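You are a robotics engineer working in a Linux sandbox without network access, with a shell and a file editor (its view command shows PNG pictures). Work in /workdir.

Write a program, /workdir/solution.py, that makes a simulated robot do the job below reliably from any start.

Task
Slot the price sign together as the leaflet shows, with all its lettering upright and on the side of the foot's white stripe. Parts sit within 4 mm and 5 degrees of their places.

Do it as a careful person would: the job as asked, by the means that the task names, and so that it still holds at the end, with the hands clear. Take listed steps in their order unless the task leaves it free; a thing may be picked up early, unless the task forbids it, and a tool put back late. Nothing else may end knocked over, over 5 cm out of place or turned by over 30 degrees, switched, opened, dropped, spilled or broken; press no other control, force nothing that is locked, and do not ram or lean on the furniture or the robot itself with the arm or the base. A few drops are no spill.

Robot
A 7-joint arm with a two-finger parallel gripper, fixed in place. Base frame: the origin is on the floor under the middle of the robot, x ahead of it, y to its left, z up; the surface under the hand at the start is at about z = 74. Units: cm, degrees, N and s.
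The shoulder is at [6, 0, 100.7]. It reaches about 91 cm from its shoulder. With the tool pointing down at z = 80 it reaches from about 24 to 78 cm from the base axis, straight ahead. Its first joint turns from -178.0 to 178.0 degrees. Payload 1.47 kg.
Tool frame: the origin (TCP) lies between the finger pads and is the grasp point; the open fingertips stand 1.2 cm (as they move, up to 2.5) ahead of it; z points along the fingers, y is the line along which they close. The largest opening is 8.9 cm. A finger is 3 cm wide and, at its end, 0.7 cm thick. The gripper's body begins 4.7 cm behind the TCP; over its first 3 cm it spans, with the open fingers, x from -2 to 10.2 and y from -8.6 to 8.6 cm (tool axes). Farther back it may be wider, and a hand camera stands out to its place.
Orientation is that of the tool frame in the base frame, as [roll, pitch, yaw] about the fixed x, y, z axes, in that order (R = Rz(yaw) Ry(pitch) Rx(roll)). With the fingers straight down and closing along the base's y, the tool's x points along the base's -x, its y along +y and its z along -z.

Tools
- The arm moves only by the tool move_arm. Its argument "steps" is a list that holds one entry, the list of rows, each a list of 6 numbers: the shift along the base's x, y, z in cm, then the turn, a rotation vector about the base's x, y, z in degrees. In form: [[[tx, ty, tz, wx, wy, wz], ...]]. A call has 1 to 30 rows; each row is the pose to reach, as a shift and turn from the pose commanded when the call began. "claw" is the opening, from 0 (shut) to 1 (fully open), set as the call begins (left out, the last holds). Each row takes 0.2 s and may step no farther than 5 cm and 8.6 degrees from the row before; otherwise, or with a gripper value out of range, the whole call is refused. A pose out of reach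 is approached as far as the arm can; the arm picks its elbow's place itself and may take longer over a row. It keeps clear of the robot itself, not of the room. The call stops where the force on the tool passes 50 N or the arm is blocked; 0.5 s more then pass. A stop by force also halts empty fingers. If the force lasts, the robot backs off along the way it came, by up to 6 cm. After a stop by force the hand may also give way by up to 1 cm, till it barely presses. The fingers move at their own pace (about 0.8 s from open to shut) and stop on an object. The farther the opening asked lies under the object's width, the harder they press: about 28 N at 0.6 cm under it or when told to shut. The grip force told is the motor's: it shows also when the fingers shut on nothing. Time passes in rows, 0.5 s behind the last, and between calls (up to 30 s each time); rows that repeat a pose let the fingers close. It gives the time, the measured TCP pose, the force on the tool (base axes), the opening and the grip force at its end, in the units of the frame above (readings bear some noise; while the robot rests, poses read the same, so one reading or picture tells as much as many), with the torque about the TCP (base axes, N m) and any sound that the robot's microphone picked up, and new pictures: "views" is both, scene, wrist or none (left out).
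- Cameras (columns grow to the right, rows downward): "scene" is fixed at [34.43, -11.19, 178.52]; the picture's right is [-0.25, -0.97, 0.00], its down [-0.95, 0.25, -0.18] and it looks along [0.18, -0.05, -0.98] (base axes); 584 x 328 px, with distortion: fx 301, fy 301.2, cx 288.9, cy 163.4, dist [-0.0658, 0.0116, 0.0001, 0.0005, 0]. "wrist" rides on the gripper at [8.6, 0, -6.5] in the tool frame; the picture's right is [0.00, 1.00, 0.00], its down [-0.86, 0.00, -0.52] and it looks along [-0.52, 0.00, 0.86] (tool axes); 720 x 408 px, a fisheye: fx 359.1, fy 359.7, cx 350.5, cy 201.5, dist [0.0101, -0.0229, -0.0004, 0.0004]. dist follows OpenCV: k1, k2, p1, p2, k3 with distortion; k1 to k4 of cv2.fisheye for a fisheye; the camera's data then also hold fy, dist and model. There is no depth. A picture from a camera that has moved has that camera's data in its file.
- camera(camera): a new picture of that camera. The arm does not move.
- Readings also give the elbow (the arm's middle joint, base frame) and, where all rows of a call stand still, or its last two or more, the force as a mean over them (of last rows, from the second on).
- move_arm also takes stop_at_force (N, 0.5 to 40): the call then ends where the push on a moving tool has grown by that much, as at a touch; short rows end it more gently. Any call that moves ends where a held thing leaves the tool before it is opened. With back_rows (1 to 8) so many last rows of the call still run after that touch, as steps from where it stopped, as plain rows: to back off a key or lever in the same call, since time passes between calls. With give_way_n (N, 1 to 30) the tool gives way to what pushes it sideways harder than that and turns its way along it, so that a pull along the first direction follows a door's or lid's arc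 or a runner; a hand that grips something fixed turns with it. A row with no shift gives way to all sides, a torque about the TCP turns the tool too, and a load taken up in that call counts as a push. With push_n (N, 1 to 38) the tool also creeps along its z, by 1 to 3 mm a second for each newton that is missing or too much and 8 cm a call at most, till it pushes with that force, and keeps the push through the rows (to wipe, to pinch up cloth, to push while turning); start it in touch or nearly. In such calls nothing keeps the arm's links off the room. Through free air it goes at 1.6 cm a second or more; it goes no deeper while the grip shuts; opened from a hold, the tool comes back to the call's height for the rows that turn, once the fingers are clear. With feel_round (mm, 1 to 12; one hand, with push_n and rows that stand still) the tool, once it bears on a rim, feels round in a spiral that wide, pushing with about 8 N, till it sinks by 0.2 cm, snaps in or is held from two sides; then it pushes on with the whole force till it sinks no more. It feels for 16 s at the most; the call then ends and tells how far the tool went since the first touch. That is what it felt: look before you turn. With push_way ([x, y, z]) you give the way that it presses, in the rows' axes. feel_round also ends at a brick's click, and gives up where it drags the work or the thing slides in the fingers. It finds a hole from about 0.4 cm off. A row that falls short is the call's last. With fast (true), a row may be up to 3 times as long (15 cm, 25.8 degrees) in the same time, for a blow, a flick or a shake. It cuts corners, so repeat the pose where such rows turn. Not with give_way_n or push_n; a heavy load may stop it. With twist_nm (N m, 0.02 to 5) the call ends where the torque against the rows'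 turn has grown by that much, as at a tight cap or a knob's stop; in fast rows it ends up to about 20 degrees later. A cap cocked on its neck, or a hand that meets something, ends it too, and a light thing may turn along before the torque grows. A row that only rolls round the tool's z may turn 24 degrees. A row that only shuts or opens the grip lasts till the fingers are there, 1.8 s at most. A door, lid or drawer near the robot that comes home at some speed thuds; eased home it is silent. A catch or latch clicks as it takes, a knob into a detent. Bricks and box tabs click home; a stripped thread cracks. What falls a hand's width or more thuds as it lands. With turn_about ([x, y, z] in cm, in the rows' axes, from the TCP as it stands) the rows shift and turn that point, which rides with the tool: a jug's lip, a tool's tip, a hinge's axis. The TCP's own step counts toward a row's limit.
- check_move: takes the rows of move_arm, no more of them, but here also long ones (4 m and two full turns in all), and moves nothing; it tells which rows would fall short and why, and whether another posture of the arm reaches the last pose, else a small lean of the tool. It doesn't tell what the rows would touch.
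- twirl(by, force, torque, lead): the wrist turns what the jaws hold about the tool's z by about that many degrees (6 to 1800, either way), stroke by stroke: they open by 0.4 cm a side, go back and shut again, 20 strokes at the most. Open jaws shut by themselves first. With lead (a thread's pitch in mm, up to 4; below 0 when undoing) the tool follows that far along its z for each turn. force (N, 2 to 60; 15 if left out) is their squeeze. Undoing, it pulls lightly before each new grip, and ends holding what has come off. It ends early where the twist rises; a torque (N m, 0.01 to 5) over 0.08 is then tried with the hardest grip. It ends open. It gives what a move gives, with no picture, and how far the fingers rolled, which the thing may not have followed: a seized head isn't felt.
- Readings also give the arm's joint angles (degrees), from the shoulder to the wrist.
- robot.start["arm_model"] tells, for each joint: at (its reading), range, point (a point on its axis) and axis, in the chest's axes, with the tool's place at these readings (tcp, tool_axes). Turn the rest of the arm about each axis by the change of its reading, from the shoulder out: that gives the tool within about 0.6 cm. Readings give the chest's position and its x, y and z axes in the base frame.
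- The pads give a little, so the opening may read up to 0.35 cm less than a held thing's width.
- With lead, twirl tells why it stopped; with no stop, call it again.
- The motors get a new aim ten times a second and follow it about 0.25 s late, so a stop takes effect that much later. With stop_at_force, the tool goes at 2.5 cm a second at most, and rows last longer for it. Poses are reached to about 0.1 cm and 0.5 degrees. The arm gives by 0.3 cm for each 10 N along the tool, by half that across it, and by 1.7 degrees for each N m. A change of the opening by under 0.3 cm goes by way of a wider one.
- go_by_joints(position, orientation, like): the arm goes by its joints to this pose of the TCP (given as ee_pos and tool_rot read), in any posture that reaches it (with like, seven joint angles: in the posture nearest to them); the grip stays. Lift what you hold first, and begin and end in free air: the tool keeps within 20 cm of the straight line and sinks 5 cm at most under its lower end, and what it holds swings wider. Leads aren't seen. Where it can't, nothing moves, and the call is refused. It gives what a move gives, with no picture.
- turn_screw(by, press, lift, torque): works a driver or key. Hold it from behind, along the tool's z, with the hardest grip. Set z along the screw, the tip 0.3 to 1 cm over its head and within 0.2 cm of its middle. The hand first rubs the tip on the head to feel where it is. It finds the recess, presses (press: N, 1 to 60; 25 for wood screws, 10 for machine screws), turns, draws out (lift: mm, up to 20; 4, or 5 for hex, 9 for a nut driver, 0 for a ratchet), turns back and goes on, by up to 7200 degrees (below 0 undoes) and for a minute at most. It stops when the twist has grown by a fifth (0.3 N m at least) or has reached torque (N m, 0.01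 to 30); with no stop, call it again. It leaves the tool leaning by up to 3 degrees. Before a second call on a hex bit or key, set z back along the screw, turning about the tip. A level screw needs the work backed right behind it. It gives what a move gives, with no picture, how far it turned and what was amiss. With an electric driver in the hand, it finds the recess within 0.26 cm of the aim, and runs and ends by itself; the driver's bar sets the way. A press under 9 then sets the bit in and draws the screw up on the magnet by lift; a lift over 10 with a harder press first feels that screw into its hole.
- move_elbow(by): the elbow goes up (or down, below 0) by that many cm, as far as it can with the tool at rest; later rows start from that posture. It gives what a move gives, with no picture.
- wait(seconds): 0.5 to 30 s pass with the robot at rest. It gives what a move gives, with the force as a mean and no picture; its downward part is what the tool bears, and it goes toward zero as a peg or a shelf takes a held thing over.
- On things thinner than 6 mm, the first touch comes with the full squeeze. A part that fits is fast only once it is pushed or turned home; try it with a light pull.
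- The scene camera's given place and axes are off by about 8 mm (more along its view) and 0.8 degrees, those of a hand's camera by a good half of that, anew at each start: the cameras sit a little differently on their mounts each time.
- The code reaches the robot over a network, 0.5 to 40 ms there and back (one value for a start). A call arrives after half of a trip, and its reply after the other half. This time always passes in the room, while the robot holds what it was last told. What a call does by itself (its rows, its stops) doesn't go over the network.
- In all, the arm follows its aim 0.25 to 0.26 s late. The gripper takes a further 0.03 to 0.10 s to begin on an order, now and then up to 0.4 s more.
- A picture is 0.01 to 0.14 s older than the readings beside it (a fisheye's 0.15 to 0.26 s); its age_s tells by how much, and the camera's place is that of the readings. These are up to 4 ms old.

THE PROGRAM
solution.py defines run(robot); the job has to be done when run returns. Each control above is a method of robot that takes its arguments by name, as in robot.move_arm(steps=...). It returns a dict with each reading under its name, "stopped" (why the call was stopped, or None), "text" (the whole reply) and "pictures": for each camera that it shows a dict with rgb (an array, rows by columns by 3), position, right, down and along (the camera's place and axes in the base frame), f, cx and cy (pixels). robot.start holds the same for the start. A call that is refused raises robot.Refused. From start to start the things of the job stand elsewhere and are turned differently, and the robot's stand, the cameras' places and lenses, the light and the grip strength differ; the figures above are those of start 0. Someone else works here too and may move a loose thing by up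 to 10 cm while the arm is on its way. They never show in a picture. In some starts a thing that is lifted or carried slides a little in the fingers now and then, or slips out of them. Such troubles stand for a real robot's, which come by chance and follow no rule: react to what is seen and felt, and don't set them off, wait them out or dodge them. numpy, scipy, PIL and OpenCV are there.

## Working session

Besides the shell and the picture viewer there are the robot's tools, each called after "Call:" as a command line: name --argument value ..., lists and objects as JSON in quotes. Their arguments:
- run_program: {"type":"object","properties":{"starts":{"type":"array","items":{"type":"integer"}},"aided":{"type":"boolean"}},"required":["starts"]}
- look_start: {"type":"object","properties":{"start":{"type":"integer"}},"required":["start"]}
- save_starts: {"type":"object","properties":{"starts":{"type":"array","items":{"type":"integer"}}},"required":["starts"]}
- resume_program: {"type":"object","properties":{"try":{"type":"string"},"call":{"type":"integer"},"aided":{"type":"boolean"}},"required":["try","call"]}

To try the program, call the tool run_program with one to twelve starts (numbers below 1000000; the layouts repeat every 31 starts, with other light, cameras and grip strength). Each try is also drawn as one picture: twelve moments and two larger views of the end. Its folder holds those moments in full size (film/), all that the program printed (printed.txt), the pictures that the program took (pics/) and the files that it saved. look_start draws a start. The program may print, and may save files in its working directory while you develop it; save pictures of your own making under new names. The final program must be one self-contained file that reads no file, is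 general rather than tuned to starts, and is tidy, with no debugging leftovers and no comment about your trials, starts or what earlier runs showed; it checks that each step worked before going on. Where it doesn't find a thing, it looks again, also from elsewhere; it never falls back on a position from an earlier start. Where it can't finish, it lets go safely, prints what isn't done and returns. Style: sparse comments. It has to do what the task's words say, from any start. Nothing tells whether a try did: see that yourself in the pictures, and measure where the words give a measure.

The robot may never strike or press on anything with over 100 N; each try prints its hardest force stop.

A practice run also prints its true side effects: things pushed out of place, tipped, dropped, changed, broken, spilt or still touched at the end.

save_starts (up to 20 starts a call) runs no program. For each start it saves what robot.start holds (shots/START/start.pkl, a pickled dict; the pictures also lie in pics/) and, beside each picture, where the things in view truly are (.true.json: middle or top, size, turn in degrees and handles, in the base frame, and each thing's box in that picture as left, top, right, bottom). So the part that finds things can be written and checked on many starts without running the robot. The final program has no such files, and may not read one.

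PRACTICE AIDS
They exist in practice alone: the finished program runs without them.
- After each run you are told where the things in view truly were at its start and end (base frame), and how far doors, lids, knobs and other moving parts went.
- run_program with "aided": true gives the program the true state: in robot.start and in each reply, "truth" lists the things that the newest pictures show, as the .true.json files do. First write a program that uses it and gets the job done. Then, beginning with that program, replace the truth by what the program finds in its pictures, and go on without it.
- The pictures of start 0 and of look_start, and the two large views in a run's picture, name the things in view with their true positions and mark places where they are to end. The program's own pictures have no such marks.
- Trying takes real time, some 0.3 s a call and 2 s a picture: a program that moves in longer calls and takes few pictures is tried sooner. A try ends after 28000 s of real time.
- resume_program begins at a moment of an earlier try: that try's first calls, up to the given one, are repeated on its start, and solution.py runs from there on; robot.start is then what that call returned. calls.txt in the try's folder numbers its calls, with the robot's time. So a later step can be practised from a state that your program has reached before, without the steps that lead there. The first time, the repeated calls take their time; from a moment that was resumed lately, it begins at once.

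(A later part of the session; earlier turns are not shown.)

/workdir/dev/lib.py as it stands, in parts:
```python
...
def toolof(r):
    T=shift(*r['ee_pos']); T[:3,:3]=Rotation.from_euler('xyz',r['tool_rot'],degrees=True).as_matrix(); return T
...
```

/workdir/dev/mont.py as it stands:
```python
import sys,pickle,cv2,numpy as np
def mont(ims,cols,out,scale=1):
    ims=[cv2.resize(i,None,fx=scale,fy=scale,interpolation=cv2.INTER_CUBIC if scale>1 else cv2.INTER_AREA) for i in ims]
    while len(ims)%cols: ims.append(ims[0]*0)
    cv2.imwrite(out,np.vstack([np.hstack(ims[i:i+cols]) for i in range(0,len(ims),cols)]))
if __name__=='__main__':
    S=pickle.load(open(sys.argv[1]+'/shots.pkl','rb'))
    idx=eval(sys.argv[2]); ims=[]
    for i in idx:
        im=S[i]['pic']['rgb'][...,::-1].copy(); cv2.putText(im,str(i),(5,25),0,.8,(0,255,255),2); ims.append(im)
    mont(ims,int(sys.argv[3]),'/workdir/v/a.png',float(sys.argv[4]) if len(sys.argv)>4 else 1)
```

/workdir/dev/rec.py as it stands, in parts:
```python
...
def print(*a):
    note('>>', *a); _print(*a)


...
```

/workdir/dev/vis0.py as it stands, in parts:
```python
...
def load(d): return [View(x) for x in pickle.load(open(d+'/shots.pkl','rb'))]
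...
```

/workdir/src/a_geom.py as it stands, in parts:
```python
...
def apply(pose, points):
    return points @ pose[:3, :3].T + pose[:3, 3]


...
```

```bash
cd /workdir && cat dev/rec.py dev/lib.py dev/h1.py dev/s1.py dev/show.py dev/c2.py; ls runs | tail -30
```

```text
class _Rec:
    def __init__(s, robot):
        import time
        s.r = robot; s.start = robot.start; s.Refused = robot.Refused; s.log = [('start', {}, robot.start)]; s.t0 = time.time()
    def __getattr__(s, name):
        def call(**kw):
            try:
                r = getattr(s.r, name)(**kw)
            except s.Refused as e:
                s.log.append((name, kw, str(e))); note('   #', name, 'REFUSED', e); raise
            s.log.append((name, kw, r))
            if 'ee_pos' in r:
                snd = [l for l in r['text'].split('\n') if l.startswith(('sound', 'heard', 'micro'))]
                note('   #%d %.1f' % (len(s.log) - 1, r['clock']), name[:4], r['ee_pos'], r['tool_rot'], [int(v) for v in r['joint angles']], 'F', r.get('mean force', r['force']), 'w', r['gripper_width'], 'PIC' if r.get('pictures') else '', (r['stopped'] or '')[:120], snd or '')
            return r
        return call
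    def save(s):
        import pickle, time
        for _, _, r in s.log:
            if isinstance(r, dict):
                for p in (r.get('pictures') or {}).values():
                    if isinstance(p['rgb'], np.ndarray): p['rgb'] = cv2.imencode('.png', p['rgb'])[1].tobytes()
        pickle.dump(s.log, open('log.pkl', 'wb'))
        open('trace.txt', 'w').write('\n'.join(_notes) + '\n')
        print('calls', len(s.log), 'real', round(time.time() - s.t0), 'cpu', round(time.process_time()))


_notes = []
_run = run
_print = print


def note(*a):
    _notes.append(' '.join(str(x) for x in a))


def print(*a):
    note('>>', *a); _print(*a)


def run(robot):
    np.set_printoptions(precision=2, suppress=True, linewidth=200)
    rec = _Rec(robot)
    try:
        _run(rec)
    finally:
        rec.save()
import glob,pickle,sys,os
exec(''.join(open(f).read() for f in sorted(glob.glob('/workdir/src/[a-y]*.py'))))
np.set_printoptions(precision=2,suppress=True,linewidth=170)
def oldviews(d,cam):
    out=[]
    for s in pickle.load(open(d+'/shots.pkl','rb')):
        T=shift(*s['p']); T[:3,:3]=s['R']; out.append(View(cam,s['pic'],T,s['w']))
    return out
def yawof(T): return np.degrees(np.arctan2(T[1,0],T[0,0]))
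def draw(v,fits,scale=1):
    im=cv2.resize(np.clip(v.rgb,0,255).astype('u1')[...,::-1],None,fx=scale,fy=scale,interpolation=cv2.INTER_CUBIC).copy()
    for fit in fits:
        for f in fit.found:
            if f['view'] is not v: continue
            m,_,P=misses(f,fit.pose)
            for u,mm,w in zip(v.project(P),m,f['weight']):
                cv2.circle(im,tuple(int(k) for k in np.round((u+.5)*scale-.5)),0 if scale<2 else 1,(0,255,0) if abs(mm)<1 and w>0 else (255,0,255),-1)
    return im
from mont import mont
def loadlog(d):
    log=pickle.load(open(d+'/log.pkl','rb'))
    for _,_,r in log:
        if isinstance(r,dict):
            for p in (r.get('pictures') or {}).values():
                if isinstance(p['rgb'],bytes): p['rgb']=cv2.imdecode(np.frombuffer(p['rgb'],'u1'),1)
    return log
def toolof(r):
    T=shift(*r['ee_pos']); T[:3,:3]=Rotation.from_euler('xyz',r['tool_rot'],degrees=True).as_matrix(); return T
def logviews(d,cam,start=False):
    out=[]
    for n,(name,kw,r) in enumerate(loadlog(d)):
        if isinstance(r,dict) and 'wrist' in (r.get('pictures') or {}) and 'ee_pos' in r and (start or n):
            v=View(cam,r['pictures']['wrist'],toolof(r),r['gripper_width']); v.n=n; out.append(v)
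    return out
def note(*a): print(*a)
def calib(run):
    """camera + scene after the first survey, cached"""
    f=f'../runs/{run}/calib.pkl'
    cam=Camera(); V=logviews('../runs/'+run,cam); sc=Scene(cam)
    if os.path.exists(f):
        d=pickle.load(open(f,'rb')); cam.__dict__.update(d[0])
        for p,(pose,k) in zip(sc.parts,d[1]): p.pose,p.facing_known=pose,k
        sc.free=d[2]
    else:
        v=V[:4]; sc.get_bearings(v); lost=sc.update(v,list(sc.parts)); sc.calibrate(v,(0.6,0.3)); sc.update(v,lost); sc.chart_table(v); sc.read_facings(v)
        pickle.dump((cam.__dict__,[(p.pose,p.facing_known) for p in sc.parts],sc.free),open(f,'wb'))
    return cam,sc,{v.n:v for v in V}
from lib import *
d=sys.argv[1]
L=loadlog('../runs/'+d)
last=None
for n,(name,kw,r) in enumerate(L):
    if isinstance(r,dict) and r.get('truth') and 'ee_pos' in r and r['finger_force']>15 and 'wrist' in (r.get('pictures') or {}):
        T=toolof(r)
        tr=r['truth']; tr=tr['things'] if isinstance(tr,dict) else tr
        t=min(tr,key=lambda t:norm(np.array(t['centre'])-T[:3,3]))
        if norm(np.array(t['centre'])-T[:3,3])<6: print(n,r['clock'],t['name'],apply(inv(T),np.array(t['centre'])),t['tilt'],t['yaw'],r['tool_rot'],r['gripper_width'])
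from lib import *
# truth of seated parts in the foot's frame, at each picture where it changed
d=sys.argv[1]; L=loadlog('../runs/'+d); foot=None; last={}
for n,(name,kw,r) in enumerate(L):
    if not(isinstance(r,dict) and r.get('truth') and r.get('pictures')): continue
    for t in r['truth']:
        if t['name']=='sign foot':
            f=shift(*t['centre'])@turn('z',t['yaw'])
            if foot is None or apart(f,foot)[0]>0.15 or apart(f,foot)[1]>0.5: print(n,'foot',t['centre'],t['yaw'])
            foot=f
    if foot is None: continue
    for t in r['truth']:
        p=apply(inv(foot),np.array(t['centre']))
        if t['name']!='sign foot' and abs(p[0])<15 and abs(p[1])<2 and p[2]<19 and ('slat' in t['name'] or 'upright' in t['name'] or 'header' in t['name']):
            k=t['name']+(str(int(round(p[0]/4))) if 'upright' in t['name'] else '')
            if k not in last or norm(last[k][0]-p)>0.15 or last[k][1]!=t['tilt']:
                print(n,r['clock'],k,p,'tilt',t['tilt'],'yaw',t['yaw']); last[k]=(p,t['tilt'])
from lib import *
d=sys.argv[1]; L=loadlog('../runs/'+d); ims=[]
for n in map(int,sys.argv[2].split(',')):
    im=L[n][2]['pictures']['wrist']['rgb'][...,::-1].copy(); cv2.putText(im,str(n),(5,25),0,.8,(0,255,255),2); ims.append(im)
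mont(ims,2,'../v/a.png',float(sys.argv[3]) if len(sys.argv)>3 else 1)
from lib import *
import copy
def truepose(t):
    P=shift(*t['centre'])@turn('z',t['yaw'])
    if 'upright' in t['name'] and t['tilt']==90: P=P@turn('x',90)
    return P
for run in sys.argv[1:]:
    cam,sc,V=calib(run); L=loadlog('../runs/'+run)
    m0=cam.mount.copy(); t0=cam.table
    print(run,'survey',m0[:3,3],turn_between(ALONE,m0),t0)
    # records: static parts (foot, header, lying uprights) at their first pose
    parts=[sc.foot,sc.header]+sc.uprights
    use={id(p):[] for p in parts}
    for n,v in V.items():
        if L[n][2]['finger_force']>15 or n>300: continue
        for p in parts:
            ok=[t for t in L[n][2]['truth'] if norm(np.array(t['centre'])-p.pose[:3,3])<0.35]
            if ok: use[id(p)].append(v)
    for reach in (0.4,0.3,0.3):
        S=[(p,sc.glimpses(p,p.pose,use[id(p)],reach)) for p in parts]
        calibrate(cam,[s for s in S if s[1]])
    print('   all  ',cam.mount[:3,3],turn_between(ALONE,cam.mount),cam.table,[len(e) for _,e in S])
    for p,e in S:
        t=min(L[0][2]['truth']+L[2][2]['truth']+L[4][2]['truth'],key=lambda t:norm(np.array(t['centre'])-p.pose[:3,3]))
        print('     ',p.name,p.pose[:3,3]-t['centre'],np.array([np.median(abs(misses(f,p.pose)[0][f['weight']>0])) for f in e]))
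010_start1
010_start11
010_start14
010_start17
010_start21
010_start22
010_start25
010_start27
010_start29
010_start30
010_start5
010_start8
011_start15
012_start15
013_start1
013_start17
013_start2
013_start8
014_start0
014_start10
014_start11
014_start12
014_start13
014_start14
014_start3
014_start4
014_start5
014_start6
014_start7
014_start9
```

View /workdir/start0/pics/000_scene.png

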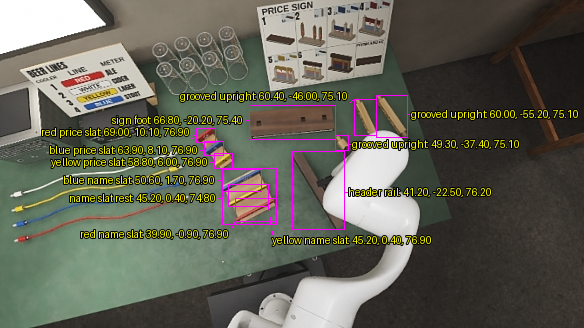

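```bash
cd /workdir/runs && for s in 3 9 10 11 13; do echo "== $s"; grep -n -B4 -A3 ">> Trouble" 014_start$s/trace.txt | cut -c1-250 | head -60; done
```

```text
== 3
31-   #26 88.7 move [48.07, -40.83, 77.03] [-179.9, -44.9, 3.9] [-64, 33, 13, 114, 79, 30, -128] F [-0.38, -0.06, 0.98] w 2.41 PIC  
32-held upright [ 0.01  0.01  0.04  0.32  0.31 -0.34] 128 0.95 1.00 px 1.9
33-   #27 89.7 move [48.04, -40.74, 78.54] [-179.9, -44.8, 3.9] [-63, 31, 13, 115, 77, 30, -126] F [0.7, 0.6, -0.2] w 2.41   
34-   #28 91.9 move [48.05, -41.04, 98.47] [179.7, -44.8, 4.0] [-61, 8, 7, 114, 55, 44, -95] F [0.4, 0.2, 0.0] w 0.01  stopped in row 6: the held thing left the tool; the commanded pose is now the measured one 
35:>> Trouble: the arm was stopped: stopped in row 6: the held thing left the tool; the commanded pose is now the measured one 91.9
36-   #29 92.8 move [48.05, -41.04, 98.47] [179.7, -44.8, 4.0] [-61, 8, 7, 114, 55, 44, -95] F [0.06, -0.28, -0.09] w 0.01   
37-   #30 96.0 go_b [55.95, 14.03, 107.97] [179.9, -30.9, -0.2] [15, -13, 3, 123, -13, 40, 26] F [0.6, 0.1, -0.2] w 0.01   
38-   #31 97.9 move [55.96, 14.04, 107.97] [180.0, -30.9, -0.2] [15, -13, 3, 123, -13, 40, 26] F [0.19, 0.05, -0.2] w 8.89 PIC  
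== 9
69-held upright [-0.   -0.03  0.02 -0.2  -0.24  0.19] 116 0.96 1.00 px 1.9
70-   #52 133.3 move [51.34, -44.75, 78.45] [179.9, -44.8, -7.7] [-34, 37, -16, 107, 95, 35, -120] F [-1.0, -0.1, -0.1] w 2.38   
71-   #53 135.2 move [51.44, -44.76, 98.84] [179.9, -44.7, -7.8] [-28, 15, -24, 108, 63, 39, -87] F [-0.2, -0.4, -0.5] w 0.02   ['heard: thud']
72-   #54 135.9 go_b [51.45, -44.79, 98.87] [179.9, -44.9, -7.7] [-28, 15, -24, 108, 63, 39, -87] F [-0.3, -0.4, 0.1] w 0.02  the held thing left the tool; the commanded pose is now the measured one 
73:>> Trouble: the arm was stopped: the held thing left the tool; the commanded pose is now the measured one 135.9
74-   #55 136.8 move [51.44, -44.79, 98.86] [179.9, -44.9, -7.8] [-28, 15, -24, 108, 63, 39, -87] F [0.03, 0.1, 0.29] w 0.02   
75-   #56 139.8 go_b [55.97, 14.01, 108.05] [179.9, -31.0, 0.2] [13, -13, 5, 123, -12, 40, 25] F [-0.1, 0.8, 0.2] w 0.02   
76-   #57 141.7 move [55.99, 13.99, 108.04] [179.9, -31.0, 0.2] [13, -13, 5, 123, -12, 40, 25] F [-0.24, -0.04, -0.05] w 8.84 PIC  
--
142-   #101 222.7 move [53.61, -53.71, 77.03] [-179.9, -45.0, -24.0] [-39, 49, -12, 88, 95, 23, -106] F [-0.04, 0.29, -0.13] w 2.4 PIC  
143-held upright [ 0.01 -0.04 -0.01 -0.19 -0.57  0.16] 115 0.97 1.00 px 2.2
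144-   #102 223.7 move [53.59, -53.65, 78.56] [-179.9, -44.9, -23.9] [-38, 47, -13, 90, 93, 23, -104] F [0.3, -0.2, -0.7] w 2.4   
145-   #103 226.1 move [53.64, -53.63, 98.95] [-179.9, -45.0, -23.9] [-31, 28, -24, 93, 62, 32, -71] F [0.2, -0.6, 1.0] w 0.0  stopped in row 6: the held thing left the tool; the commanded pose is now the measured one 
146:>> Trouble: the arm was stopped: stopped in row 6: the held thing left the tool; the commanded pose is now the measured one 226.1
147-   #104 226.7 move [53.63, -53.64, 98.94] [-179.9, -45.0, -23.9] [-31, 28, -24, 93, 62, 32, -71] F [0.08, -0.22, 0.14] w 0.0  stopped in row 1: the held thing left the tool; the commanded pose is now the measured one 
148-   #105 229.4 go_b [55.95, 14.04, 108.07] [179.8, -31.0, 0.1] [15, -13, 3, 123, -13, 40, 26] F [1.1, 0.5, -0.3] w 0.0   
149-   #106 231.3 move [55.98, 14.02, 108.01] [179.8, -31.0, 0.1] [15, -13, 3, 123, -13, 40, 26] F [-0.15, -0.07, -0.04] w 8.88 PIC  
--
348-   #232 399.9 move [65.88, -6.6, 89.17] [-176.6, 61.0, 171.8] [-13, 26, 14, 135, 18, -45, 164] F [-0.99, -0.27, 4.14] w 2.22   
349-  push [-0.99 -0.27  4.14]
350-   #233 400.9 move [65.81, -6.59, 89.15] [-176.6, 61.3, 171.8] [-13, 27, 14, 136, 18, -45, 164] F [0.4, 0.1, 2.9] w 2.22   
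351-   #234 401.7 move [65.74, -6.63, 90.12] [-176.7, 60.6, 171.8] [-13, 24, 14, 136, 19, -43, 164] F [0.7, 0.3, -1.2] w 2.22   
352:>> Trouble: the upright can't be brought to its place 401.7
353-   #235 402.6 move [65.77, -6.65, 90.16] [-176.7, 60.7, 171.8] [-13, 24, 14, 136, 19, -43, 164] F [-0.34, -0.14, -0.54] w 2.22   
354-   #236 404.3 move [65.51, -6.57, 107.75] [-176.2, 60.8, 172.2] [0, 2, 8, 120, 84, -17, 103] F [0.2, 0.3, -0.7] w 2.22   
355-   # go_by_joints REFUSED it found no way there; nothing moved
--
377-   #257 446.6 go_b [37.95, -2.44, 104.94] [-179.9, -19.9, -69.7] [1, -36, 5, 138, -16, 73, 80] F [0.6, 0.1, -1.2] w 2.22   
378-   #258 447.6 move [37.97, -2.46, 104.92] [-179.9, -19.9, -69.7] [1, -36, 5, 138, -16, 73, 80] F [-0.09, -0.09, -0.41] w 2.22 PIC  
379-survey [('foot', (array([ 66.22, -18.4 ,  75.43]), -101)), ('blue nam', (array([54.66,  4.64, 76.93]), 86)), ('blue pri', (array([68.48,  5.24, 76.93]), -91)), ('red name', (array([43.76,  5.47, 76.93]), 85)), ('red pric', (array([73.98,  5.14, 7
380-mount [ 0.19  0.12 -0.35] [-0.37  0.41 -0.03] 74.02736938426798
381:>> Trouble: the upright can't be brought to its place 447.6
== 10
70-   #52 136.2 move [56.89, -51.38, 77.08] [-180.0, -44.8, 1.7] [-61, 53, 14, 82, 55, 31, -103] F [0.26, -0.18, -0.09] w 2.43 PIC  
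71-held upright [-0.07  0.01  0.01 -0.08  0.5   0.08] 147 0.96 1.00 px 0.9
72-   #53 137.2 move [56.89, -51.41, 78.57] [-180.0, -44.7, 1.7] [-61, 51, 13, 82, 55, 31, -101] F [-0.6, -0.1, -0.6] w 2.43   
73-   #54 139.2 move [57.16, -51.22, 97.8] [179.7, -45.0, 1.9] [-59, 34, 8, 81, 45, 45, -82] F [-0.5, -1.1, 1.4] w 0.0  stopped in row 6: the held thing left the tool; the commanded pose is now the measured one 
74:>> Trouble: the arm was stopped: stopped in row 6: the held thing left the tool; the commanded pose is now the measured one 139.2
75-   #55 140.2 move [57.07, -51.22, 97.48] [-180.0, -44.8, 1.7] [-59, 34, 8, 81, 45, 45, -82] F [0.07, 0.01, -0.08] w 0.0   
76-   #56 141.5 move [57.07, -51.26, 98.31] [-180.0, -44.7, 1.7] [-59, 33, 8, 80, 44, 46, -81] F [-1.1, -0.1, -0.5] w 8.86   
77-   #57 144.3 go_b [55.96, 14.04, 107.99] [-179.8, -31.2, -0.1] [15, -13, 3, 124, -13, 40, 26] F [-0.7, -0.2, 0.5] w 8.86   
--
134-held upright [-0.07  0.03 -0.03 -0.03  0.48  0.02] 128 0.98 1.00 px 1.5
135-   #95 221.9 move [49.16, -57.09, 78.62] [179.8, -44.9, -4.2] [-69, 50, 13, 84, 56, 33, -103] F [-0.1, 0.2, -0.9] w 2.42   
136-   #96 223.7 move [49.22, -56.89, 98.85] [179.9, -44.9, -4.3] [-67, 32, 7, 82, 45, 48, -83] F [-0.3, 0.6, -0.1] w 0.02   ['heard: thud']
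137-   #97 224.5 go_b [49.23, -56.95, 98.94] [179.8, -45.0, -4.2] [-67, 32, 7, 81, 45, 48, -83] F [-0.2, -0.2, -0.1] w 0.02  the held thing left the tool; the commanded pose is now the measured one 
138:>> Trouble: the arm was stopped: the held thing left the tool; the commanded pose is now the measured one 224.5
139-   #98 225.4 move [49.25, -56.94, 98.96] [179.8, -45.0, -4.2] [-67, 32, 7, 81, 45, 48, -83] F [-0.07, -0.39, -0.09] w 0.02   
140-   #99 228.3 go_b [55.93, 14.04, 108.06] [-179.8, -31.0, -0.2] [15, -13, 2, 123, -13, 40, 26] F [0.1, 0.5, 0.4] w 0.02   
141-   #100 230.7 move [55.94, 14.05, 108.04] [-179.8, -31.0, -0.2] [15, -13, 2, 123, -13, 40, 26] F [-0.01, 0.2, 0.18] w 8.85 PIC  
== 11
142-held upright [-0.    0.04 -0.12 -0.06  0.05  0.04] 111 0.96 1.00 px 1.6
143-   #100 204.5 move [62.98, -35.35, 78.33] [180.0, -45.2, 14.0] [-50, 43, 14, 97, 66, 28, -112] F [0.7, -0.5, -0.8] w 2.41   
144-   #101 206.5 move [62.95, -35.47, 99.1] [-179.9, -45.1, 13.9] [-46, 22, 7, 96, 50, 44, -86] F [-0.6, -0.3, -0.5] w 0.22   ['heard: thud']
145-   #102 207.4 go_b [63.45, -34.07, 99.65] [178.2, -44.2, 17.7] [-45, 21, 7, 96, 48, 44, -86] F [2.2, 2.2, 1.4] w 0.0  the held thing left the tool; the commanded pose is now the measured one 
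146:>> Trouble: the arm was stopped: the held thing left the tool; the commanded pose is now the measured one 207.4
147-   #103 208.3 move [63.03, -34.7, 99.28] [178.5, -44.0, 16.7] [-46, 22, 7, 96, 48, 44, -86] F [-0.18, 0.04, -0.5] w 0.0   
148-   #104 211.3 go_b [55.97, 14.04, 108.05] [179.7, -31.0, 0.1] [14, -13, 3, 123, -13, 40, 26] F [0.1, 0.0, -0.2] w 0.0   
149-   #105 213.2 move [55.98, 14.04, 108.04] [179.7, -30.9, 0.1] [14, -13, 3, 123, -13, 40, 26] F [-0.12, 0.15, -0.12] w 8.89 PIC  
--
626-held header [ 0.    0.06 -0.07  0.02 -0.03 -0.06] 51 0.86 0.98 px 4.3
627-   #396 711.8 move [44.1, 5.36, 79.65] [180.0, 0.1, -89.5] [12, 2, -4, 146, 0, 31, 97] F [0.1, 0.3, -2.7] w 2.99   
628-   #397 713.6 move [44.02, 5.24, 100.04] [-179.9, 0.1, -89.5] [11, -17, -3, 129, -1, 68, 98] F [0.2, 0.2, -0.4] w 0.0   ['heard: thud']
629-   #398 714.3 go_b [44.02, 5.24, 100.05] [180.0, 0.1, -89.5] [11, -17, -3, 129, -1, 68, 98] F [-0.3, -0.2, -0.1] w 0.0  the held thing left the tool; the commanded pose is now the measured one 
630:>> Trouble: the arm was stopped: the held thing left the tool; the commanded pose is now the measured one 714.3
631-   #399 715.2 move [44.02, 5.24, 100.03] [180.0, 0.1, -89.5] [11, -17, -3, 129, -1, 68, 98] F [0.08, 0.2, 0.14] w 0.0   
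632-   #400 717.4 go_b [56.02, 14.04, 108.06] [179.8, -31.0, -0.1] [22, -13, -3, 123, -16, 41, 28] F [0.2, 0.6, 0.1] w 0.0   
633-   #401 719.3 move [56.02, 14.03, 108.05] [179.9, -31.0, 0.1] [22, -13, -3, 123, -16, 41, 28] F [0.03, -0.06, 0.09] w 8.89 PIC  
== 13
75-   #57 143.3 move [48.74, -52.17, 76.95] [-180.0, -44.8, 7.2] [-83, 52, 30, 91, 37, 31, -104] F [-0.02, 0.17, 0.12] w 2.42 PIC  
76-held upright [ 0.09  0.06  0.    0.19 -0.5  -0.16] 111 0.99 1.00 px 2.3
77-   #58 144.4 move [48.69, -52.19, 78.32] [-180.0, -44.8, 7.3] [-83, 50, 30, 91, 37, 32, -103] F [0.1, -0.1, -0.9] w 2.42   
78-   #59 146.8 move [48.58, -52.23, 98.85] [180.0, -44.9, 7.1] [-84, 31, 29, 87, 34, 51, -86] F [0.2, -1.1, -0.2] w 0.02  stopped in row 6: the held thing left the tool; the commanded pose is now the measured one ['heard: thud']
79:>> Trouble: the arm was stopped: stopped in row 6: the held thing left the tool; the commanded pose is now the measured one 146.8
80-   #60 147.4 move [48.58, -52.23, 98.84] [180.0, -44.9, 7.1] [-84, 31, 29, 87, 34, 51, -86] F [-0.46, -0.47, -0.2] w 0.02  stopped in row 1: the held thing left the tool; the commanded pose is now the measured one 
81-   #61 150.5 go_b [55.92, 14.04, 107.96] [179.9, -31.0, 0.1] [15, -13, 3, 123, -13, 40, 26] F [0.6, 0.6, -0.2] w 0.02   
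82-   #62 152.4 move [55.92, 14.04, 107.95] [179.9, -31.0, 0.1] [15, -13, 3, 123, -13, 40, 26] F [0.06, 0.04, -0.13] w 8.9 PIC  
--
218-   #145 269.8 move [60.12, -5.92, 87.49] [-178.2, 56.0, -176.3] [25, 27, -44, 144, -33, -49, -151] F [0.62, -0.3, 5.6] w 2.39   
219-  push [ 0.62 -0.3   5.6 ]
220-   #146 270.7 move [60.16, -5.94, 87.49] [-178.4, 55.9, -176.4] [25, 27, -44, 144, -33, -49, -151] F [0.2, 0.9, 3.7] w 2.39   
221-   #147 272.1 move [60.16, -5.85, 89.22] [-178.4, 55.7, -176.4] [26, 22, -45, 144, -35, -45, -151] F [0.0, 0.1, 0.3] w 2.39   
222:>> Trouble: the upright can't be brought to its place 272.1
223-   #148 273.1 move [60.14, -5.86, 89.2] [-178.4, 55.7, -176.4] [26, 22, -45, 144, -35, -45, -151] F [-0.04, -0.3, -0.5] w 2.39   
224-   #149 274.7 move [60.15, -5.88, 106.82] [-178.4, 55.6, -176.5] [57, -27, -68, 134, -74, 6, -133] F [0.2, 0.3, -0.3] w 2.39   
225-   #150 280.0 go_b [56.0, 14.03, 108.03] [179.8, -31.2, 0.3] [18, -13, 0, 123, -14, 40, 26] F [-0.3, 0.0, -1.0] w 2.39   
--
241-   #164 319.8 go_b [38.01, -2.5, 104.93] [-180.0, -20.2, -69.8] [1, -36, 5, 138, -17, 73, 80] F [0.3, -0.4, 0.1] w 2.39   
242-   #165 320.9 move [38.0, -2.5, 104.97] [-180.0, -20.2, -69.8] [1, -36, 5, 138, -16, 73, 80] F [0.07, 0.09, -0.52] w 2.39 PIC  
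243-survey [('foot', (array([ 61.43, -17.49,  75.4 ]), 92)), ('blue nam', (array([56.83,  7.36, 76.9 ]), 88)), ('blue pri', (array([68.91,  8.5 , 76.9 ]), -58)), ('red name', (array([45.85,  7.66, 76.9 ]), 88)), ('red pric', (array([73.55, 11.43, 76.
244-mount [ 0.42 -0.04  0.07] [ 0.4  -0.14 -0.17] 73.99708430777969
245:>> Trouble: the upright can't be brought to its place 320.9
246-   #166 331.7 move [38.0, -2.5, 104.97] [-180.0, -20.2, -69.8] [1, -36, 5, 138, -16, 73, 80] F [0.12, 0.03, -0.79] w 2.39   
247-   #167 333.5 go_b [55.98, 13.99, 108.02] [179.9, -31.0, 0.1] [18, -13, 0, 123, -14, 40, 27] F [-0.2, 0.6, -0.2] w 2.39   
248-   #168 334.7 move [56.01, 14.01, 108.04] [179.9, -31.0, 0.0] [18, -13, 0, 123, -14, 40, 27] F [0.0, -0.31, -0.5] w 2.39 PIC  
--
263-   #181 369.9 go_b [38.02, -2.48, 104.98] [179.8, -19.9, -69.7] [1, -36, 5, 138, -16, 73, 80] F [0.4, 0.0, -1.0] w 2.39   
264-   #182 371.0 move [38.04, -2.51, 104.97] [179.8, -19.8, -69.7] [1, -36, 5, 138, -16, 73, 80] F [-0.07, 0.0, -0.42] w 2.39 PIC  
265-survey [('foot', (array([ 61.45, -17.48,  75.4 ]), 92)), ('blue nam', (array([56.84,  7.39, 76.9 ]), 88)), ('blue pri', (array([68.92,  8.53, 76.9 ]), -58)), ('red name', (array([45.87,  7.67, 76.9 ]), 88)), ('red pric', (array([73.56, 11.47, 76.
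266-mount [ 0.42 -0.04  0.07] [ 0.4  -0.14 -0.17] 73.99708430777969
267:>> Trouble: the upright can't be brought to its place 371.0
```

```bash
cd /workdir/dev && cat > h2.py <<'EOF'
from lib import *
# per grip episode: true in-hand centre changes
for d in sys.argv[1:]:
    L=pickle.load(open('../runs/'+d+'/log.pkl','rb'))
    print('==',d); cur=None; k=0
    for n,(name,kw,r) in enumerate(L):
        if not(isinstance(r,dict) and 'ee_pos' in r): continue
        held=r['finger_force']>15 and r['gripper_width']>0.5
        if not held:
            if cur: print('  ',cur['txt'],'DROP@%d'%n if r['gripper_width']<0.5 else '')
            cur=None; continue
        if not(r.get('truth') and 'wrist' in (r.get('pictures') or {})): continue
        T=toolof(r); tr=r['truth']
        t=min(tr,key=lambda t:norm(np.array(t['centre'])-T[:3,3]))
        p=apply(inv(T),np.array(t['centre']))
        if norm(p)>6.5: continue
        if cur is None:
            k+=1; cur=dict(p=p,txt='%2d %-16s #%d t=%.0f %s'%(k,t['name'],n,r['clock'],p))
        elif norm(p-cur['p'])>0.17:
            cur['txt']+=' | #%d %s'%(n,p-cur['p']); cur['p']=p
    if cur: print('  ',cur['txt'],'(end)')
EOF
OMP_NUM_THREADS=1 python3 h2.py 014_start{3,5,6,9,10,11,12,13} 013_start8
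```

```text
== 014_start3
    1 grooved upright  #26 t=89 [ 1.57 -0.04  4.29] DROP@28
    2 grooved upright  #44 t=132 [ 1.53 -0.02  4.28] 
    3 grooved upright  #68 t=175 [ 1.45 -0.    4.17] 
    4 grooved upright  #97 t=220 [ 1.59 -0.02  4.21] 
    5 blue name slat   #130 t=278 [0.1  0.02 3.14] 
    6 blue price slat  #156 t=325 [-0.02  0.05  3.21] 
    7 red name slat    #187 t=381 [0.12 0.05 3.13] 
    8 red price slat   #212 t=429 [0.14 0.   3.14] 
    9 yellow name slat #238 t=475 [-0.09 -0.03  3.15] 
   10 yellow price slat #264 t=517 [ 0.06 -0.02  3.12] | #268 [0.04 0.01 0.29] 
   11 header rail      #289 t=560 [-0.01  0.01  1.84] 
== 014_start5
    1 grooved upright  #22 t=86 [0.8  0.04 4.3 ] | #32 [-0.11  0.02  0.15] 
    2 grooved upright  #50 t=127 [ 1.42 -0.02  4.21] 
    3 grooved upright  #78 t=171 [ 1.53 -0.03  4.27] | #84 [-0.18  0.02  0.24] 
    4 blue name slat   #107 t=215 [-0.05  0.01  3.2 ] | #111 [0.05 0.05 0.89] 
    5 blue price slat  #129 t=252 [ 0.07 -0.02  3.16] 
    6 red name slat    #157 t=305 [-0.08  0.01  3.16] 
    7 red price slat   #177 t=340 [ 0.19 -0.    3.02] 
    8 yellow name slat #199 t=379 [-0.07 -0.01  3.12] 
    9 yellow price slat #223 t=420 [-0.03  0.02  3.07] 
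   10 header rail      #246 t=462 [-0.04 -0.    1.88] 
== 014_start6
    1 grooved upright  #25 t=87 [ 1.45 -0.01  4.21] 
    2 grooved upright  #62 t=140 [1.49 0.03 4.26] | #71 [ 0.21 -0.03  0.19] 
    3 grooved upright  #90 t=183 [ 1.62 -0.04  4.23] 
    4 blue name slat   #118 t=227 [-0.06 -0.03  3.14] 
    5 blue price slat  #138 t=265 [ 0.01 -0.02  3.17] | #142 [-0.06 -0.03  0.55] 
    6 red name slat    #165 t=311 [-0.1  0.   3.1] | #169 [-0.01  0.06  0.52] 
    7 red price slat   #184 t=348 [ 0.05 -0.02  3.05] 
    8 yellow name slat #201 t=379 [-0.06  0.    3.22] 
    9 yellow price slat #227 t=420 [-0.13  0.04  3.11] 
   10 header rail      #247 t=456 [-0.05 -0.05  1.8 ] | #251 [0.06 0.03 0.59] 
== 014_start9
    1 grooved upright  #25 t=88 [1.45 0.07 4.14] 
    2 grooved upright  #51 t=132 [1.41 0.03 4.06] DROP@53
    3 grooved upright  #70 t=174 [1.5  0.02 4.18] 
    4 grooved upright  #101 t=223 [ 1.41 -0.    4.14] DROP@103
    5 grooved upright  #123 t=267 [1.6  0.03 4.08] | #229 [ 0.26 -0.01  0.1 ] (end)
== 014_start10
    1 grooved upright  #25 t=89 [ 1.51 -0.06  4.33] 
    2 grooved upright  #52 t=136 [1.52 0.04 4.3 ] DROP@54
    3 grooved upright  #72 t=180 [1.45 0.   4.42] 
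    4 grooved upright  #94 t=221 [ 1.43 -0.03  4.28] DROP@96
    5 grooved upright  #112 t=260 [ 1.57 -0.02  4.29] | #127 [0.21 0.05 0.27] 
    6 blue name slat   #146 t=323 [-0.06 -0.01  3.13] 
    7 blue price slat  #168 t=365 [0.03 0.05 3.18] 
    8 blue price slat  #172 t=372 [0.07 0.05 3.18] 
    9 red name slat    #207 t=424 [-0.01  0.04  3.15] | #211 [ 0.01 -0.06  0.66] 
   10 red price slat   #227 t=461 [-0.05 -0.02  3.19] 
   11 yellow name slat #253 t=505 [-0.04 -0.08  3.22] | #257 [0.04 0.05 0.39] | #267 [-0.06  0.03  0.47] 
   12 yellow price slat #293 t=565 [-0.11  0.02  3.14] 
   13 header rail      #315 t=604 [-0.05 -0.01  2.07] 
== 014_start11
    1 grooved upright  #32 t=114 [1.53 0.04 4.15] | #41 [ 0.11 -0.08  0.14] 
    2 grooved upright  #64 t=158 [ 1.59 -0.05  4.23] | #71 [0.03 0.05 0.43] 
    3 grooved upright  #99 t=204 [1.55 0.05 4.18] DROP@101
    4 grooved upright  #128 t=275 [ 1.48 -0.04  4.26] 
    5 blue name slat   #159 t=324 [-0.01  0.02  3.17] 
    6 blue price slat  #185 t=363 [0.07 0.04 3.12] 
    7 red name slat    #214 t=420 [0.05 0.03 3.06] | #230 [-0.01 -0.    0.25] 
    8 red price slat   #309 t=560 [0.04 0.03 3.09] 
    9 yellow name slat #349 t=627 [-0.02 -0.06  3.13] 
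   10 yellow price slat #373 t=667 [ 0.09 -0.05  3.07] | #377 [-0.02  0.02  0.58] 
   11 header rail      #395 t=711 [-0.05 -0.03  1.89] DROP@397
   12 header rail      #417 t=757 [-0.05 -0.    1.84] 
== 014_start12
    1 grooved upright  #23 t=84 [1.39 0.02 4.25] | #32 [ 0.21 -0.05  0.42] 
    2 grooved upright  #54 t=127 [1.41 0.01 4.22] 
    3 grooved upright  #77 t=166 [1.39 0.01 4.28] 
    4 blue name slat   #101 t=205 [-0.13 -0.01  3.22] | #105 [0.03 0.02 0.55] 
    5 blue price slat  #124 t=247 [-0.05 -0.03  3.3 ] 
    6 red name slat    #147 t=294 [-0.04  0.02  3.29] 
    7 red price slat   #172 t=341 [-0.12 -0.06  3.17] 
    8 yellow name slat #199 t=386 [-0.2  -0.05  3.25] 
    9 yellow price slat #222 t=426 [-0.08 -0.05  3.21] 
   10 header rail      #246 t=474 [-0.03  0.02  1.96] | #254 [-0.29 -0.01  0.49] | #262 [-0.06  0.04  0.7 ] | #270 [ 0.2  -0.02 -0.07] | #292 [ 0.   -0.04  0.32] | #302 [ 0.02 -0.    0.36] 
== 014_start13
    1 grooved upright  #22 t=89 [ 1.42 -0.02  4.01] | #32 [-0.08  0.03  0.17] 
    2 grooved upright  #57 t=143 [1.46 0.02 4.05] DROP@59
    3 grooved upright  #75 t=186 [1.42 0.01 4.03] 
    4 grooved upright  #79 t=194 [ 0.2  -0.03  5.23] | #89 [-0.38  0.06 -1.58] | #132 [ 0.53 -0.05  0.04] | #174 [-0.19  0.    0.16] (end)
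== 013_start8
    1 grooved upright  #15 t=57 [1.36 0.01 4.35] 
    2 grooved upright  #43 t=100 [1.31 0.02 4.26] 
    3 grooved upright  #77 t=146 [1.44 0.01 4.25] 
    4 blue name slat   #106 t=193 [0.01 0.   3.31] 
    5 blue price slat  #127 t=231 [0.2  0.03 3.24] 
    6 red name slat    #165 t=291 [ 0.03 -0.03  3.29] 
    7 red price slat   #192 t=336 [-1.23 -0.01  1.69] 
    8 red price slat   #218 t=374 [ 0.07 -0.01  3.42] 
    9 yellow name slat #240 t=411 [0.   0.05 3.27] 
   10 yellow price slat #264 t=447 [ 0.21 -0.02  3.17] 
   11 header rail      #289 t=485 [0.13 0.01 2.02] DROP@300
```

```bash
cd /workdir/runs && for s in 0 3 4 5 6 7 10 11 12 14; do echo "== $s"; grep -B2 "^SLID" 014_start$s/trace.txt | grep -v "^--" | awk '/#/{printf "%s ", $1} /^held/{printf "%s ", $0} /^SLID/{print $0}' | sed 's/np.float64//g' | cut -c1-170; done; tail -n 2 014_start*/printed.txt | grep calls
```

```text
== 0
#26 held upright [-0.38 -0.14  0.15  0.1   3.41 -0.13] 125 1.00 1.00 px 5.4 SLID ((0.4340098119296778), (3.4114373379621568))
#55 held upright [-0.25 -0.15  0.05  0.07  1.11 -0.08] 128 1.00 1.00 px 5.0 SLID ((0.29737144841428237), (1.1173672723860546))
#85 held upright [-0.33 -0.08  0.15 -0.06  1.77  0.05] 127 0.90 1.00 px 4.7 SLID ((0.3726504056940145), (1.7727174616726329))
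#185 held red price slat [-0.34  0.05  0.09 -0.01 10.47 -0.23] 95 0.96 0.76 px 28.6 SLID ((0.3572234489856129), (10.477394045126852))
#204 held yellow name slat [-0.04 -0.02 -0.07 -0.13  1.14 -0.06] 175 0.98 0.79 px 5.1 SLID ((0.08358192401418865), (1.1473056407846096))
#247 held header [ 0.   -0.12  0.08 -0.04  0.14 -0.05] 64 0.86 0.95 px 6.9 SLID ((0.14065874402509967), (0.15715283704696598))
== 3
#268 held yellow price slat [-0.01 -0.02  0.33  0.14  0.97 -0.07] 93 1.00 0.62 px 7.2 SLID ((0.32736148271582083), (0.9812199746983208))
== 4
#55 held upright [-0.09  0.1   0.09  0.17  0.3  -0.2 ] 109 0.96 1.00 px 4.6 SLID ((0.16005665169704025), (0.3988070567124056))
#75 held upright [-0.12  0.12  0.11  0.33  0.41 -0.34] 109 0.95 1.00 px 6.3 SLID ((0.20076822356146945), (0.6270592306702412))
#202 held red price slat [-0.25  0.07  0.17  0.1  -1.48 -0.1 ] 105 1.00 0.86 px 5.1 SLID ((0.30886510165487785), (1.4843002434430796))
== 5
#32 held upright [ 0.57  0.01  0.02 -0.07  3.72  0.04] 117 0.94 1.00 px 9.1 SLID ((0.09004243559208923), (4.27900350006598))
#84 held upright [-0.18 -0.01  0.18 -0.11 -4.83  0.03] 130 0.94 1.00 px 13.0 SLID ((0.25212377735751124), (4.82805938139251))
#111 held blue name slat [ 0.04  0.04  0.42 -0.62 -2.57  0.06] 171 0.93 1.00 px 11.7 SLID ((0.4196699626890271), (2.6439543431459205))
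#181 held red price slat [-0.42 -0.01  0.11  0.24 13.26  0.13] 108 1.00 0.85 px 37.5 SLID ((0.4325298832335735), (13.258836545772745))
#227 held yellow price slat [-0.17  0.05 -0.04  0.15  6.59 -0.05] 92 0.98 0.70 px 19.6 SLID ((0.1838390268619009), (6.592076523291338))
== 6
#38 held upright [-0.08  0.09  0.06  0.18  0.84 -0.2 ] 130 0.90 1.00 px 4.2 SLID ((0.13605697410669362), (0.8830142586394567))
#71 held upright [ 0.04  0.07  0.27  0.27  0.54 -0.26] 133 0.95 1.00 px 7.7 SLID ((0.2797205431329423), (0.6621326937761237))
#94 held upright [-0.07  0.11  0.05  0.09  0.45 -0.09] 128 0.84 1.00 px 4.3 SLID ((0.1397431963844047), (0.46883448275782735))
#142 held blue price slat [-0.   -0.02  0.61  0.23  0.05 -0.13] 95 0.99 0.92 px 12.3 SLID ((0.6111258178603588), (0.26451695788604945))
#169 held red name slat [-0.05 -0.01  0.54  0.16 -0.57  0.05] 175 0.99 0.76 px 8.1 SLID ((0.5409806475707121), (0.5938565434593414))
#251 held header [-0.    0.01  0.58  0.    0.39  0.02] 69 0.96 0.93 px 6.9 SLID ((0.5769834984340492), (0.39039632745935815))
== 7
#35 held upright [-0.08  0.11 -0.01  0.22  0.07 -0.17] 118 0.90 1.00 px 4.5 SLID ((0.13654720097285897), (0.2813461573211246))
#75 held upright [-0.09  0.1  -0.    0.21 -0.29 -0.16] 119 0.91 1.00 px 4.1 SLID ((0.1345641657919537), (0.39242550734808507))
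#111 held upright [-0.06  0.14 -0.01  0.17  0.28 -0.16] 115 0.90 1.00 px 5.3 SLID ((0.15125711648155876), (0.36473487782265346))
#162 held blue price slat [-0.1  -0.02  0.17 -0.15 -5.57 -0.32] 96 0.85 1.00 px 16.1 SLID ((0.19679942315216029), (5.579020209013115))
== 10
#128 held upright [ 0.18 -0.03  0.3  -0.58 -0.26  0.61] 113 0.95 1.00 px 9.8 SLID ((0.3493061312119652), (0.8779036324655473))
#211 held red name slat [ 0.04 -0.04  0.73  0.   -0.89 -0.04] 177 0.92 0.94 px 11.3 SLID ((0.7312508458322677), (0.8924219844582769))
#231 held red price slat [-0.56  0.05  0.37  0.28  5.22 -0.29] 93 1.00 0.94 px 20.5 SLID ((0.6756077864483577), (5.237651195312471))
#257 held yellow name slat [-0.04  0.03  0.4   0.1   0.06  0.04] 173 1.00 0.94 px 6.5 SLID ((0.40121075234257525), (0.12250799430566514))
#273 held yellow name slat [ 0.02  0.04  0.48 -0.48 -0.03 -0.06] 170 1.00 0.93 px 8.2 SLID ((0.4812597602576881), (0.486063059012959))
== 11
#71 held upright [-0.06 -0.09  0.55 -0.23 -1.87  0.21] 117 0.91 1.00 px 5.2 SLID ((0.562839501635528), (1.8928206861633075))
#163 held blue name slat [ 0.   -0.11 -0.1  -0.15 -0.08 -0.05] 160 1.00 0.98 px 6.2 SLID ((0.14769479597928095), (0.1727400843503033))
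#189 held blue price slat [-0.03  0.15  0.06  0.11 -0.32 -0.75] 93 1.00 0.90 px 5.4 SLID ((0.16606867289110572), (0.8203629267751916))
#218 held red name slat [-0.02 -0.11 -0.03  0.07  0.02  0.11] 158 1.00 0.83 px 4.7 SLID ((0.11654434649029413), (0.13417096137662565))
#286 held red name slat [ 0.04  0.01  0.28  0.23  0.   -0.07] 166 1.00 0.85 px 4.5 SLID ((0.2828545143708586), (0.23795789203736037))
#314 held red price slat [ 0.04  0.13  0.07  0.06 -0.14 -1.01] 93 1.00 0.75 px 5.2 SLID ((0.15755221559115598), (1.023450604583648))
#353 held yellow name slat [-0.03 -0.12  0.05 -0.06  0.07  0.17] 159 0.99 0.75 px 5.0 SLID ((0.13320121634090998), (0.19148651061180502))
#377 held yellow price slat [ 0.01 -0.16  0.6   0.1  -3.98  0.19] 94 0.68 0.69 px 23.0 SLID ((0.6210035992911297), (3.981487554208341))
#421 held header [ 0.   -0.09 -0.02 -0.03  0.11  0.06] 52 0.87 0.96 px 5.5 SLID ((0.09299385680367793), (0.1312332929368771))
== 12
#32 held upright [ 0.12  0.12  0.41  0.14 -3.92 -0.12] 120 0.93 1.00 px 9.9 SLID ((0.441879862764224), (3.924613513459117))
#60 held upright [-0.19  0.14  0.02  0.01 -0.12  0.02] 111 0.96 1.00 px 4.5 SLID ((0.23412963274359203), (0.12592406227022196))
#83 held upright [-0.24  0.1   0.1   0.07  0.52 -0.01] 112 0.98 1.00 px 4.5 SLID ((0.27983832578715434), (0.5236745585965582))
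#105 held blue name slat [-0.06  0.02  0.49 -0.23  0.48 -0.08] 171 1.00 1.00 px 8.8 SLID ((0.4902947718114824), (0.536243265186971))
#128 held blue price slat [-0.08 -0.    0.   -0.17  1.17 -0.19] 92 1.00 1.00 px 4.8 SLID ((0.08088379383647604), (1.201857270009227))
#151 held red name slat [-0.07 -0.01 -0.15  0.05 -0.16  0.12] 172 1.00 0.98 px 4.0 SLID ((0.16467522782144017), (0.20649938585764338))
#176 held red price slat [-0.29  0.09  0.39  0.41 -7.46 -0.47] 91 0.78 0.78 px 19.7 SLID ((0.4954790349242645), (7.488732078770688))
#203 held yellow name slat [-0.12  0.04  0.08  0.17  0.25 -0.  ] 164 0.99 0.91 px 4.6 SLID ((0.1474131915396465), (0.30149255797112245))
#250 held header [-0.    0.08  0.04  0.02 -0.18  0.12] 58 0.91 0.91 px 6.2 SLID ((0.08999800072342425), (0.2171235838573066))
#262 held header [0.01 0.04 0.85 0.04 3.4  0.53] 73 0.81 0.97 px 9.4 SLID ((0.8553943044693596), (3.4401413859484453))
#271 held header [ 0.01 -0.04  0.18 -0.08  4.23 -0.56] 82 0.93 0.95 px 12.1 SLID ((0.1883755356719333), (4.26301951739214))
#294 held header [0.01 0.02 0.27 0.02 0.11 0.08] 86 0.92 0.96 px 4.2 SLID ((0.26867173807847333), (0.13509285351555123))
#303 held header [ 0.01 -0.01  0.4  -0.    0.15 -0.01] 92 0.92 0.97 px 5.4 SLID ((0.3999268502243892), (0.14859160407391334))
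== 14
#32 held upright [-0.17 -0.09  0.05 -0.22  0.82  0.19] 132 0.67 1.00 px 4.5 SLID ((0.19419147432470446), (0.8735204399670566))
#59 held upright [-0.13 -0.12 -0.   -0.18 -0.18  0.1 ] 127 0.81 1.00 px 4.6 SLID ((0.17413895623449718), (0.2775125465570307))
#127 held blue price slat [-0.27  0.03  0.13  0.14 -1.85 -0.43] 92 0.95 0.94 px 5.9 SLID ((0.3006265453923503), (1.90534312875378))
#151 held red name slat [-0.08  0.07 -0.14 -0.14 -0.14 -0.17] 144 0.99 0.74 px 5.2 SLID ((0.17829098729488746), (0.26785071103899905))
#192 held yellow name slat [-0.12  0.07 -0.11 -0.05  0.14 -0.02] 138 0.98 0.67 px 7.2 SLID ((0.1737728827513896), (0.15143342876143748))
#235 held header [-0.    0.14  0.    0.04  0.03  0.02] 47 0.85 0.77 px 8.8 SLID ((0.13660904971218316), (0.05417883649605352))
calls 260 real 826 cpu 99
calls 333 real 1005 cpu 124
calls 456 real 1334 cpu 204
calls 312 real 1066 cpu 152
calls 183 real 723 cpu 119
calls 272 real 1053 cpu 183
calls 304 real 923 cpu 116
calls 287 real 945 cpu 127
calls 263 real 806 cpu 92
calls 266 real 819 cpu 101
calls 302 real 910 cpu 113
calls 259 real 828 cpu 104
```

```bash
cd /workdir/dev && python3 show.py 014_start5 177,181,78,84,107,111 && python3 - <<'EOF'
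import pickle
L=pickle.load(open('/workdir/runs/014_start5/log.pkl','rb'))
for t in L[181][2]['truth'][:6]: print(t)
print(L[181][2]['text'][:1500])
EOF
```

```text
{'name': 'sign foot', 'centre': [54.0, -12.0, 75.4], 'size': [29.0, 9.0, 2.8], 'yaw': -91.0, 'tilt': 0, 'foot_top_z': [74.0, 76.8]}
{'name': 'grooved upright', 'centre': [53.9, -23.5, 83.8], 'size': [2.4, 2.2, 17.8], 'yaw': 89.0, 'tilt': 0, 'foot_top_z': [74.9, 92.7]}
{'name': 'grooved upright', 'centre': [54.0, -16.0, 83.8], 'size': [2.4, 2.2, 17.8], 'yaw': -91.0, 'tilt': 0, 'foot_top_z': [74.9, 92.7]}
{'name': 'grooved upright', 'centre': [54.1, -0.5, 83.8], 'size': [2.4, 2.2, 17.8], 'yaw': -91.0, 'tilt': 0, 'foot_top_z': [74.9, 92.7]}
{'name': 'blue name slat', 'centre': [54.1, -8.2, 79.1], 'size': [14.1, 0.8, 4.6], 'yaw': -90.0, 'tilt': 0, 'foot_top_z': [76.8, 81.4]}
{'name': 'red name slat', 'centre': [54.0, -8.3, 83.7], 'size': [14.1, 0.8, 4.6], 'yaw': -90.0, 'tilt': 0, 'foot_top_z': [81.4, 86.0]}
clock: 346.8
ee_pos: [45.87, -18.4, 100.83]
tool_rot: [180.0, -14.1, -90.6]
force: [0.5, 0.1, -0.5]
mean force: [0.05, 0.08, -0.32]
wrist_torque: [0.02, 0.02, -0.01]
gripper_width: 0.8
finger_force: 27.9
joint angles: [-13.3, -10.8, -4.8, 123.4, -16.0, 63.9, 79.1]
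elbow: [5.37, -0.55, 130.52]
joints allow a turn about the tool's z of: [100.0, -260.0]
chest position: [0.01, 0.01, 100.71]
chest axes: [[1.0, 0.0, 0.0], [0.0, 1.0, 0.0], [0.0, 0.0, 1.0]]
```

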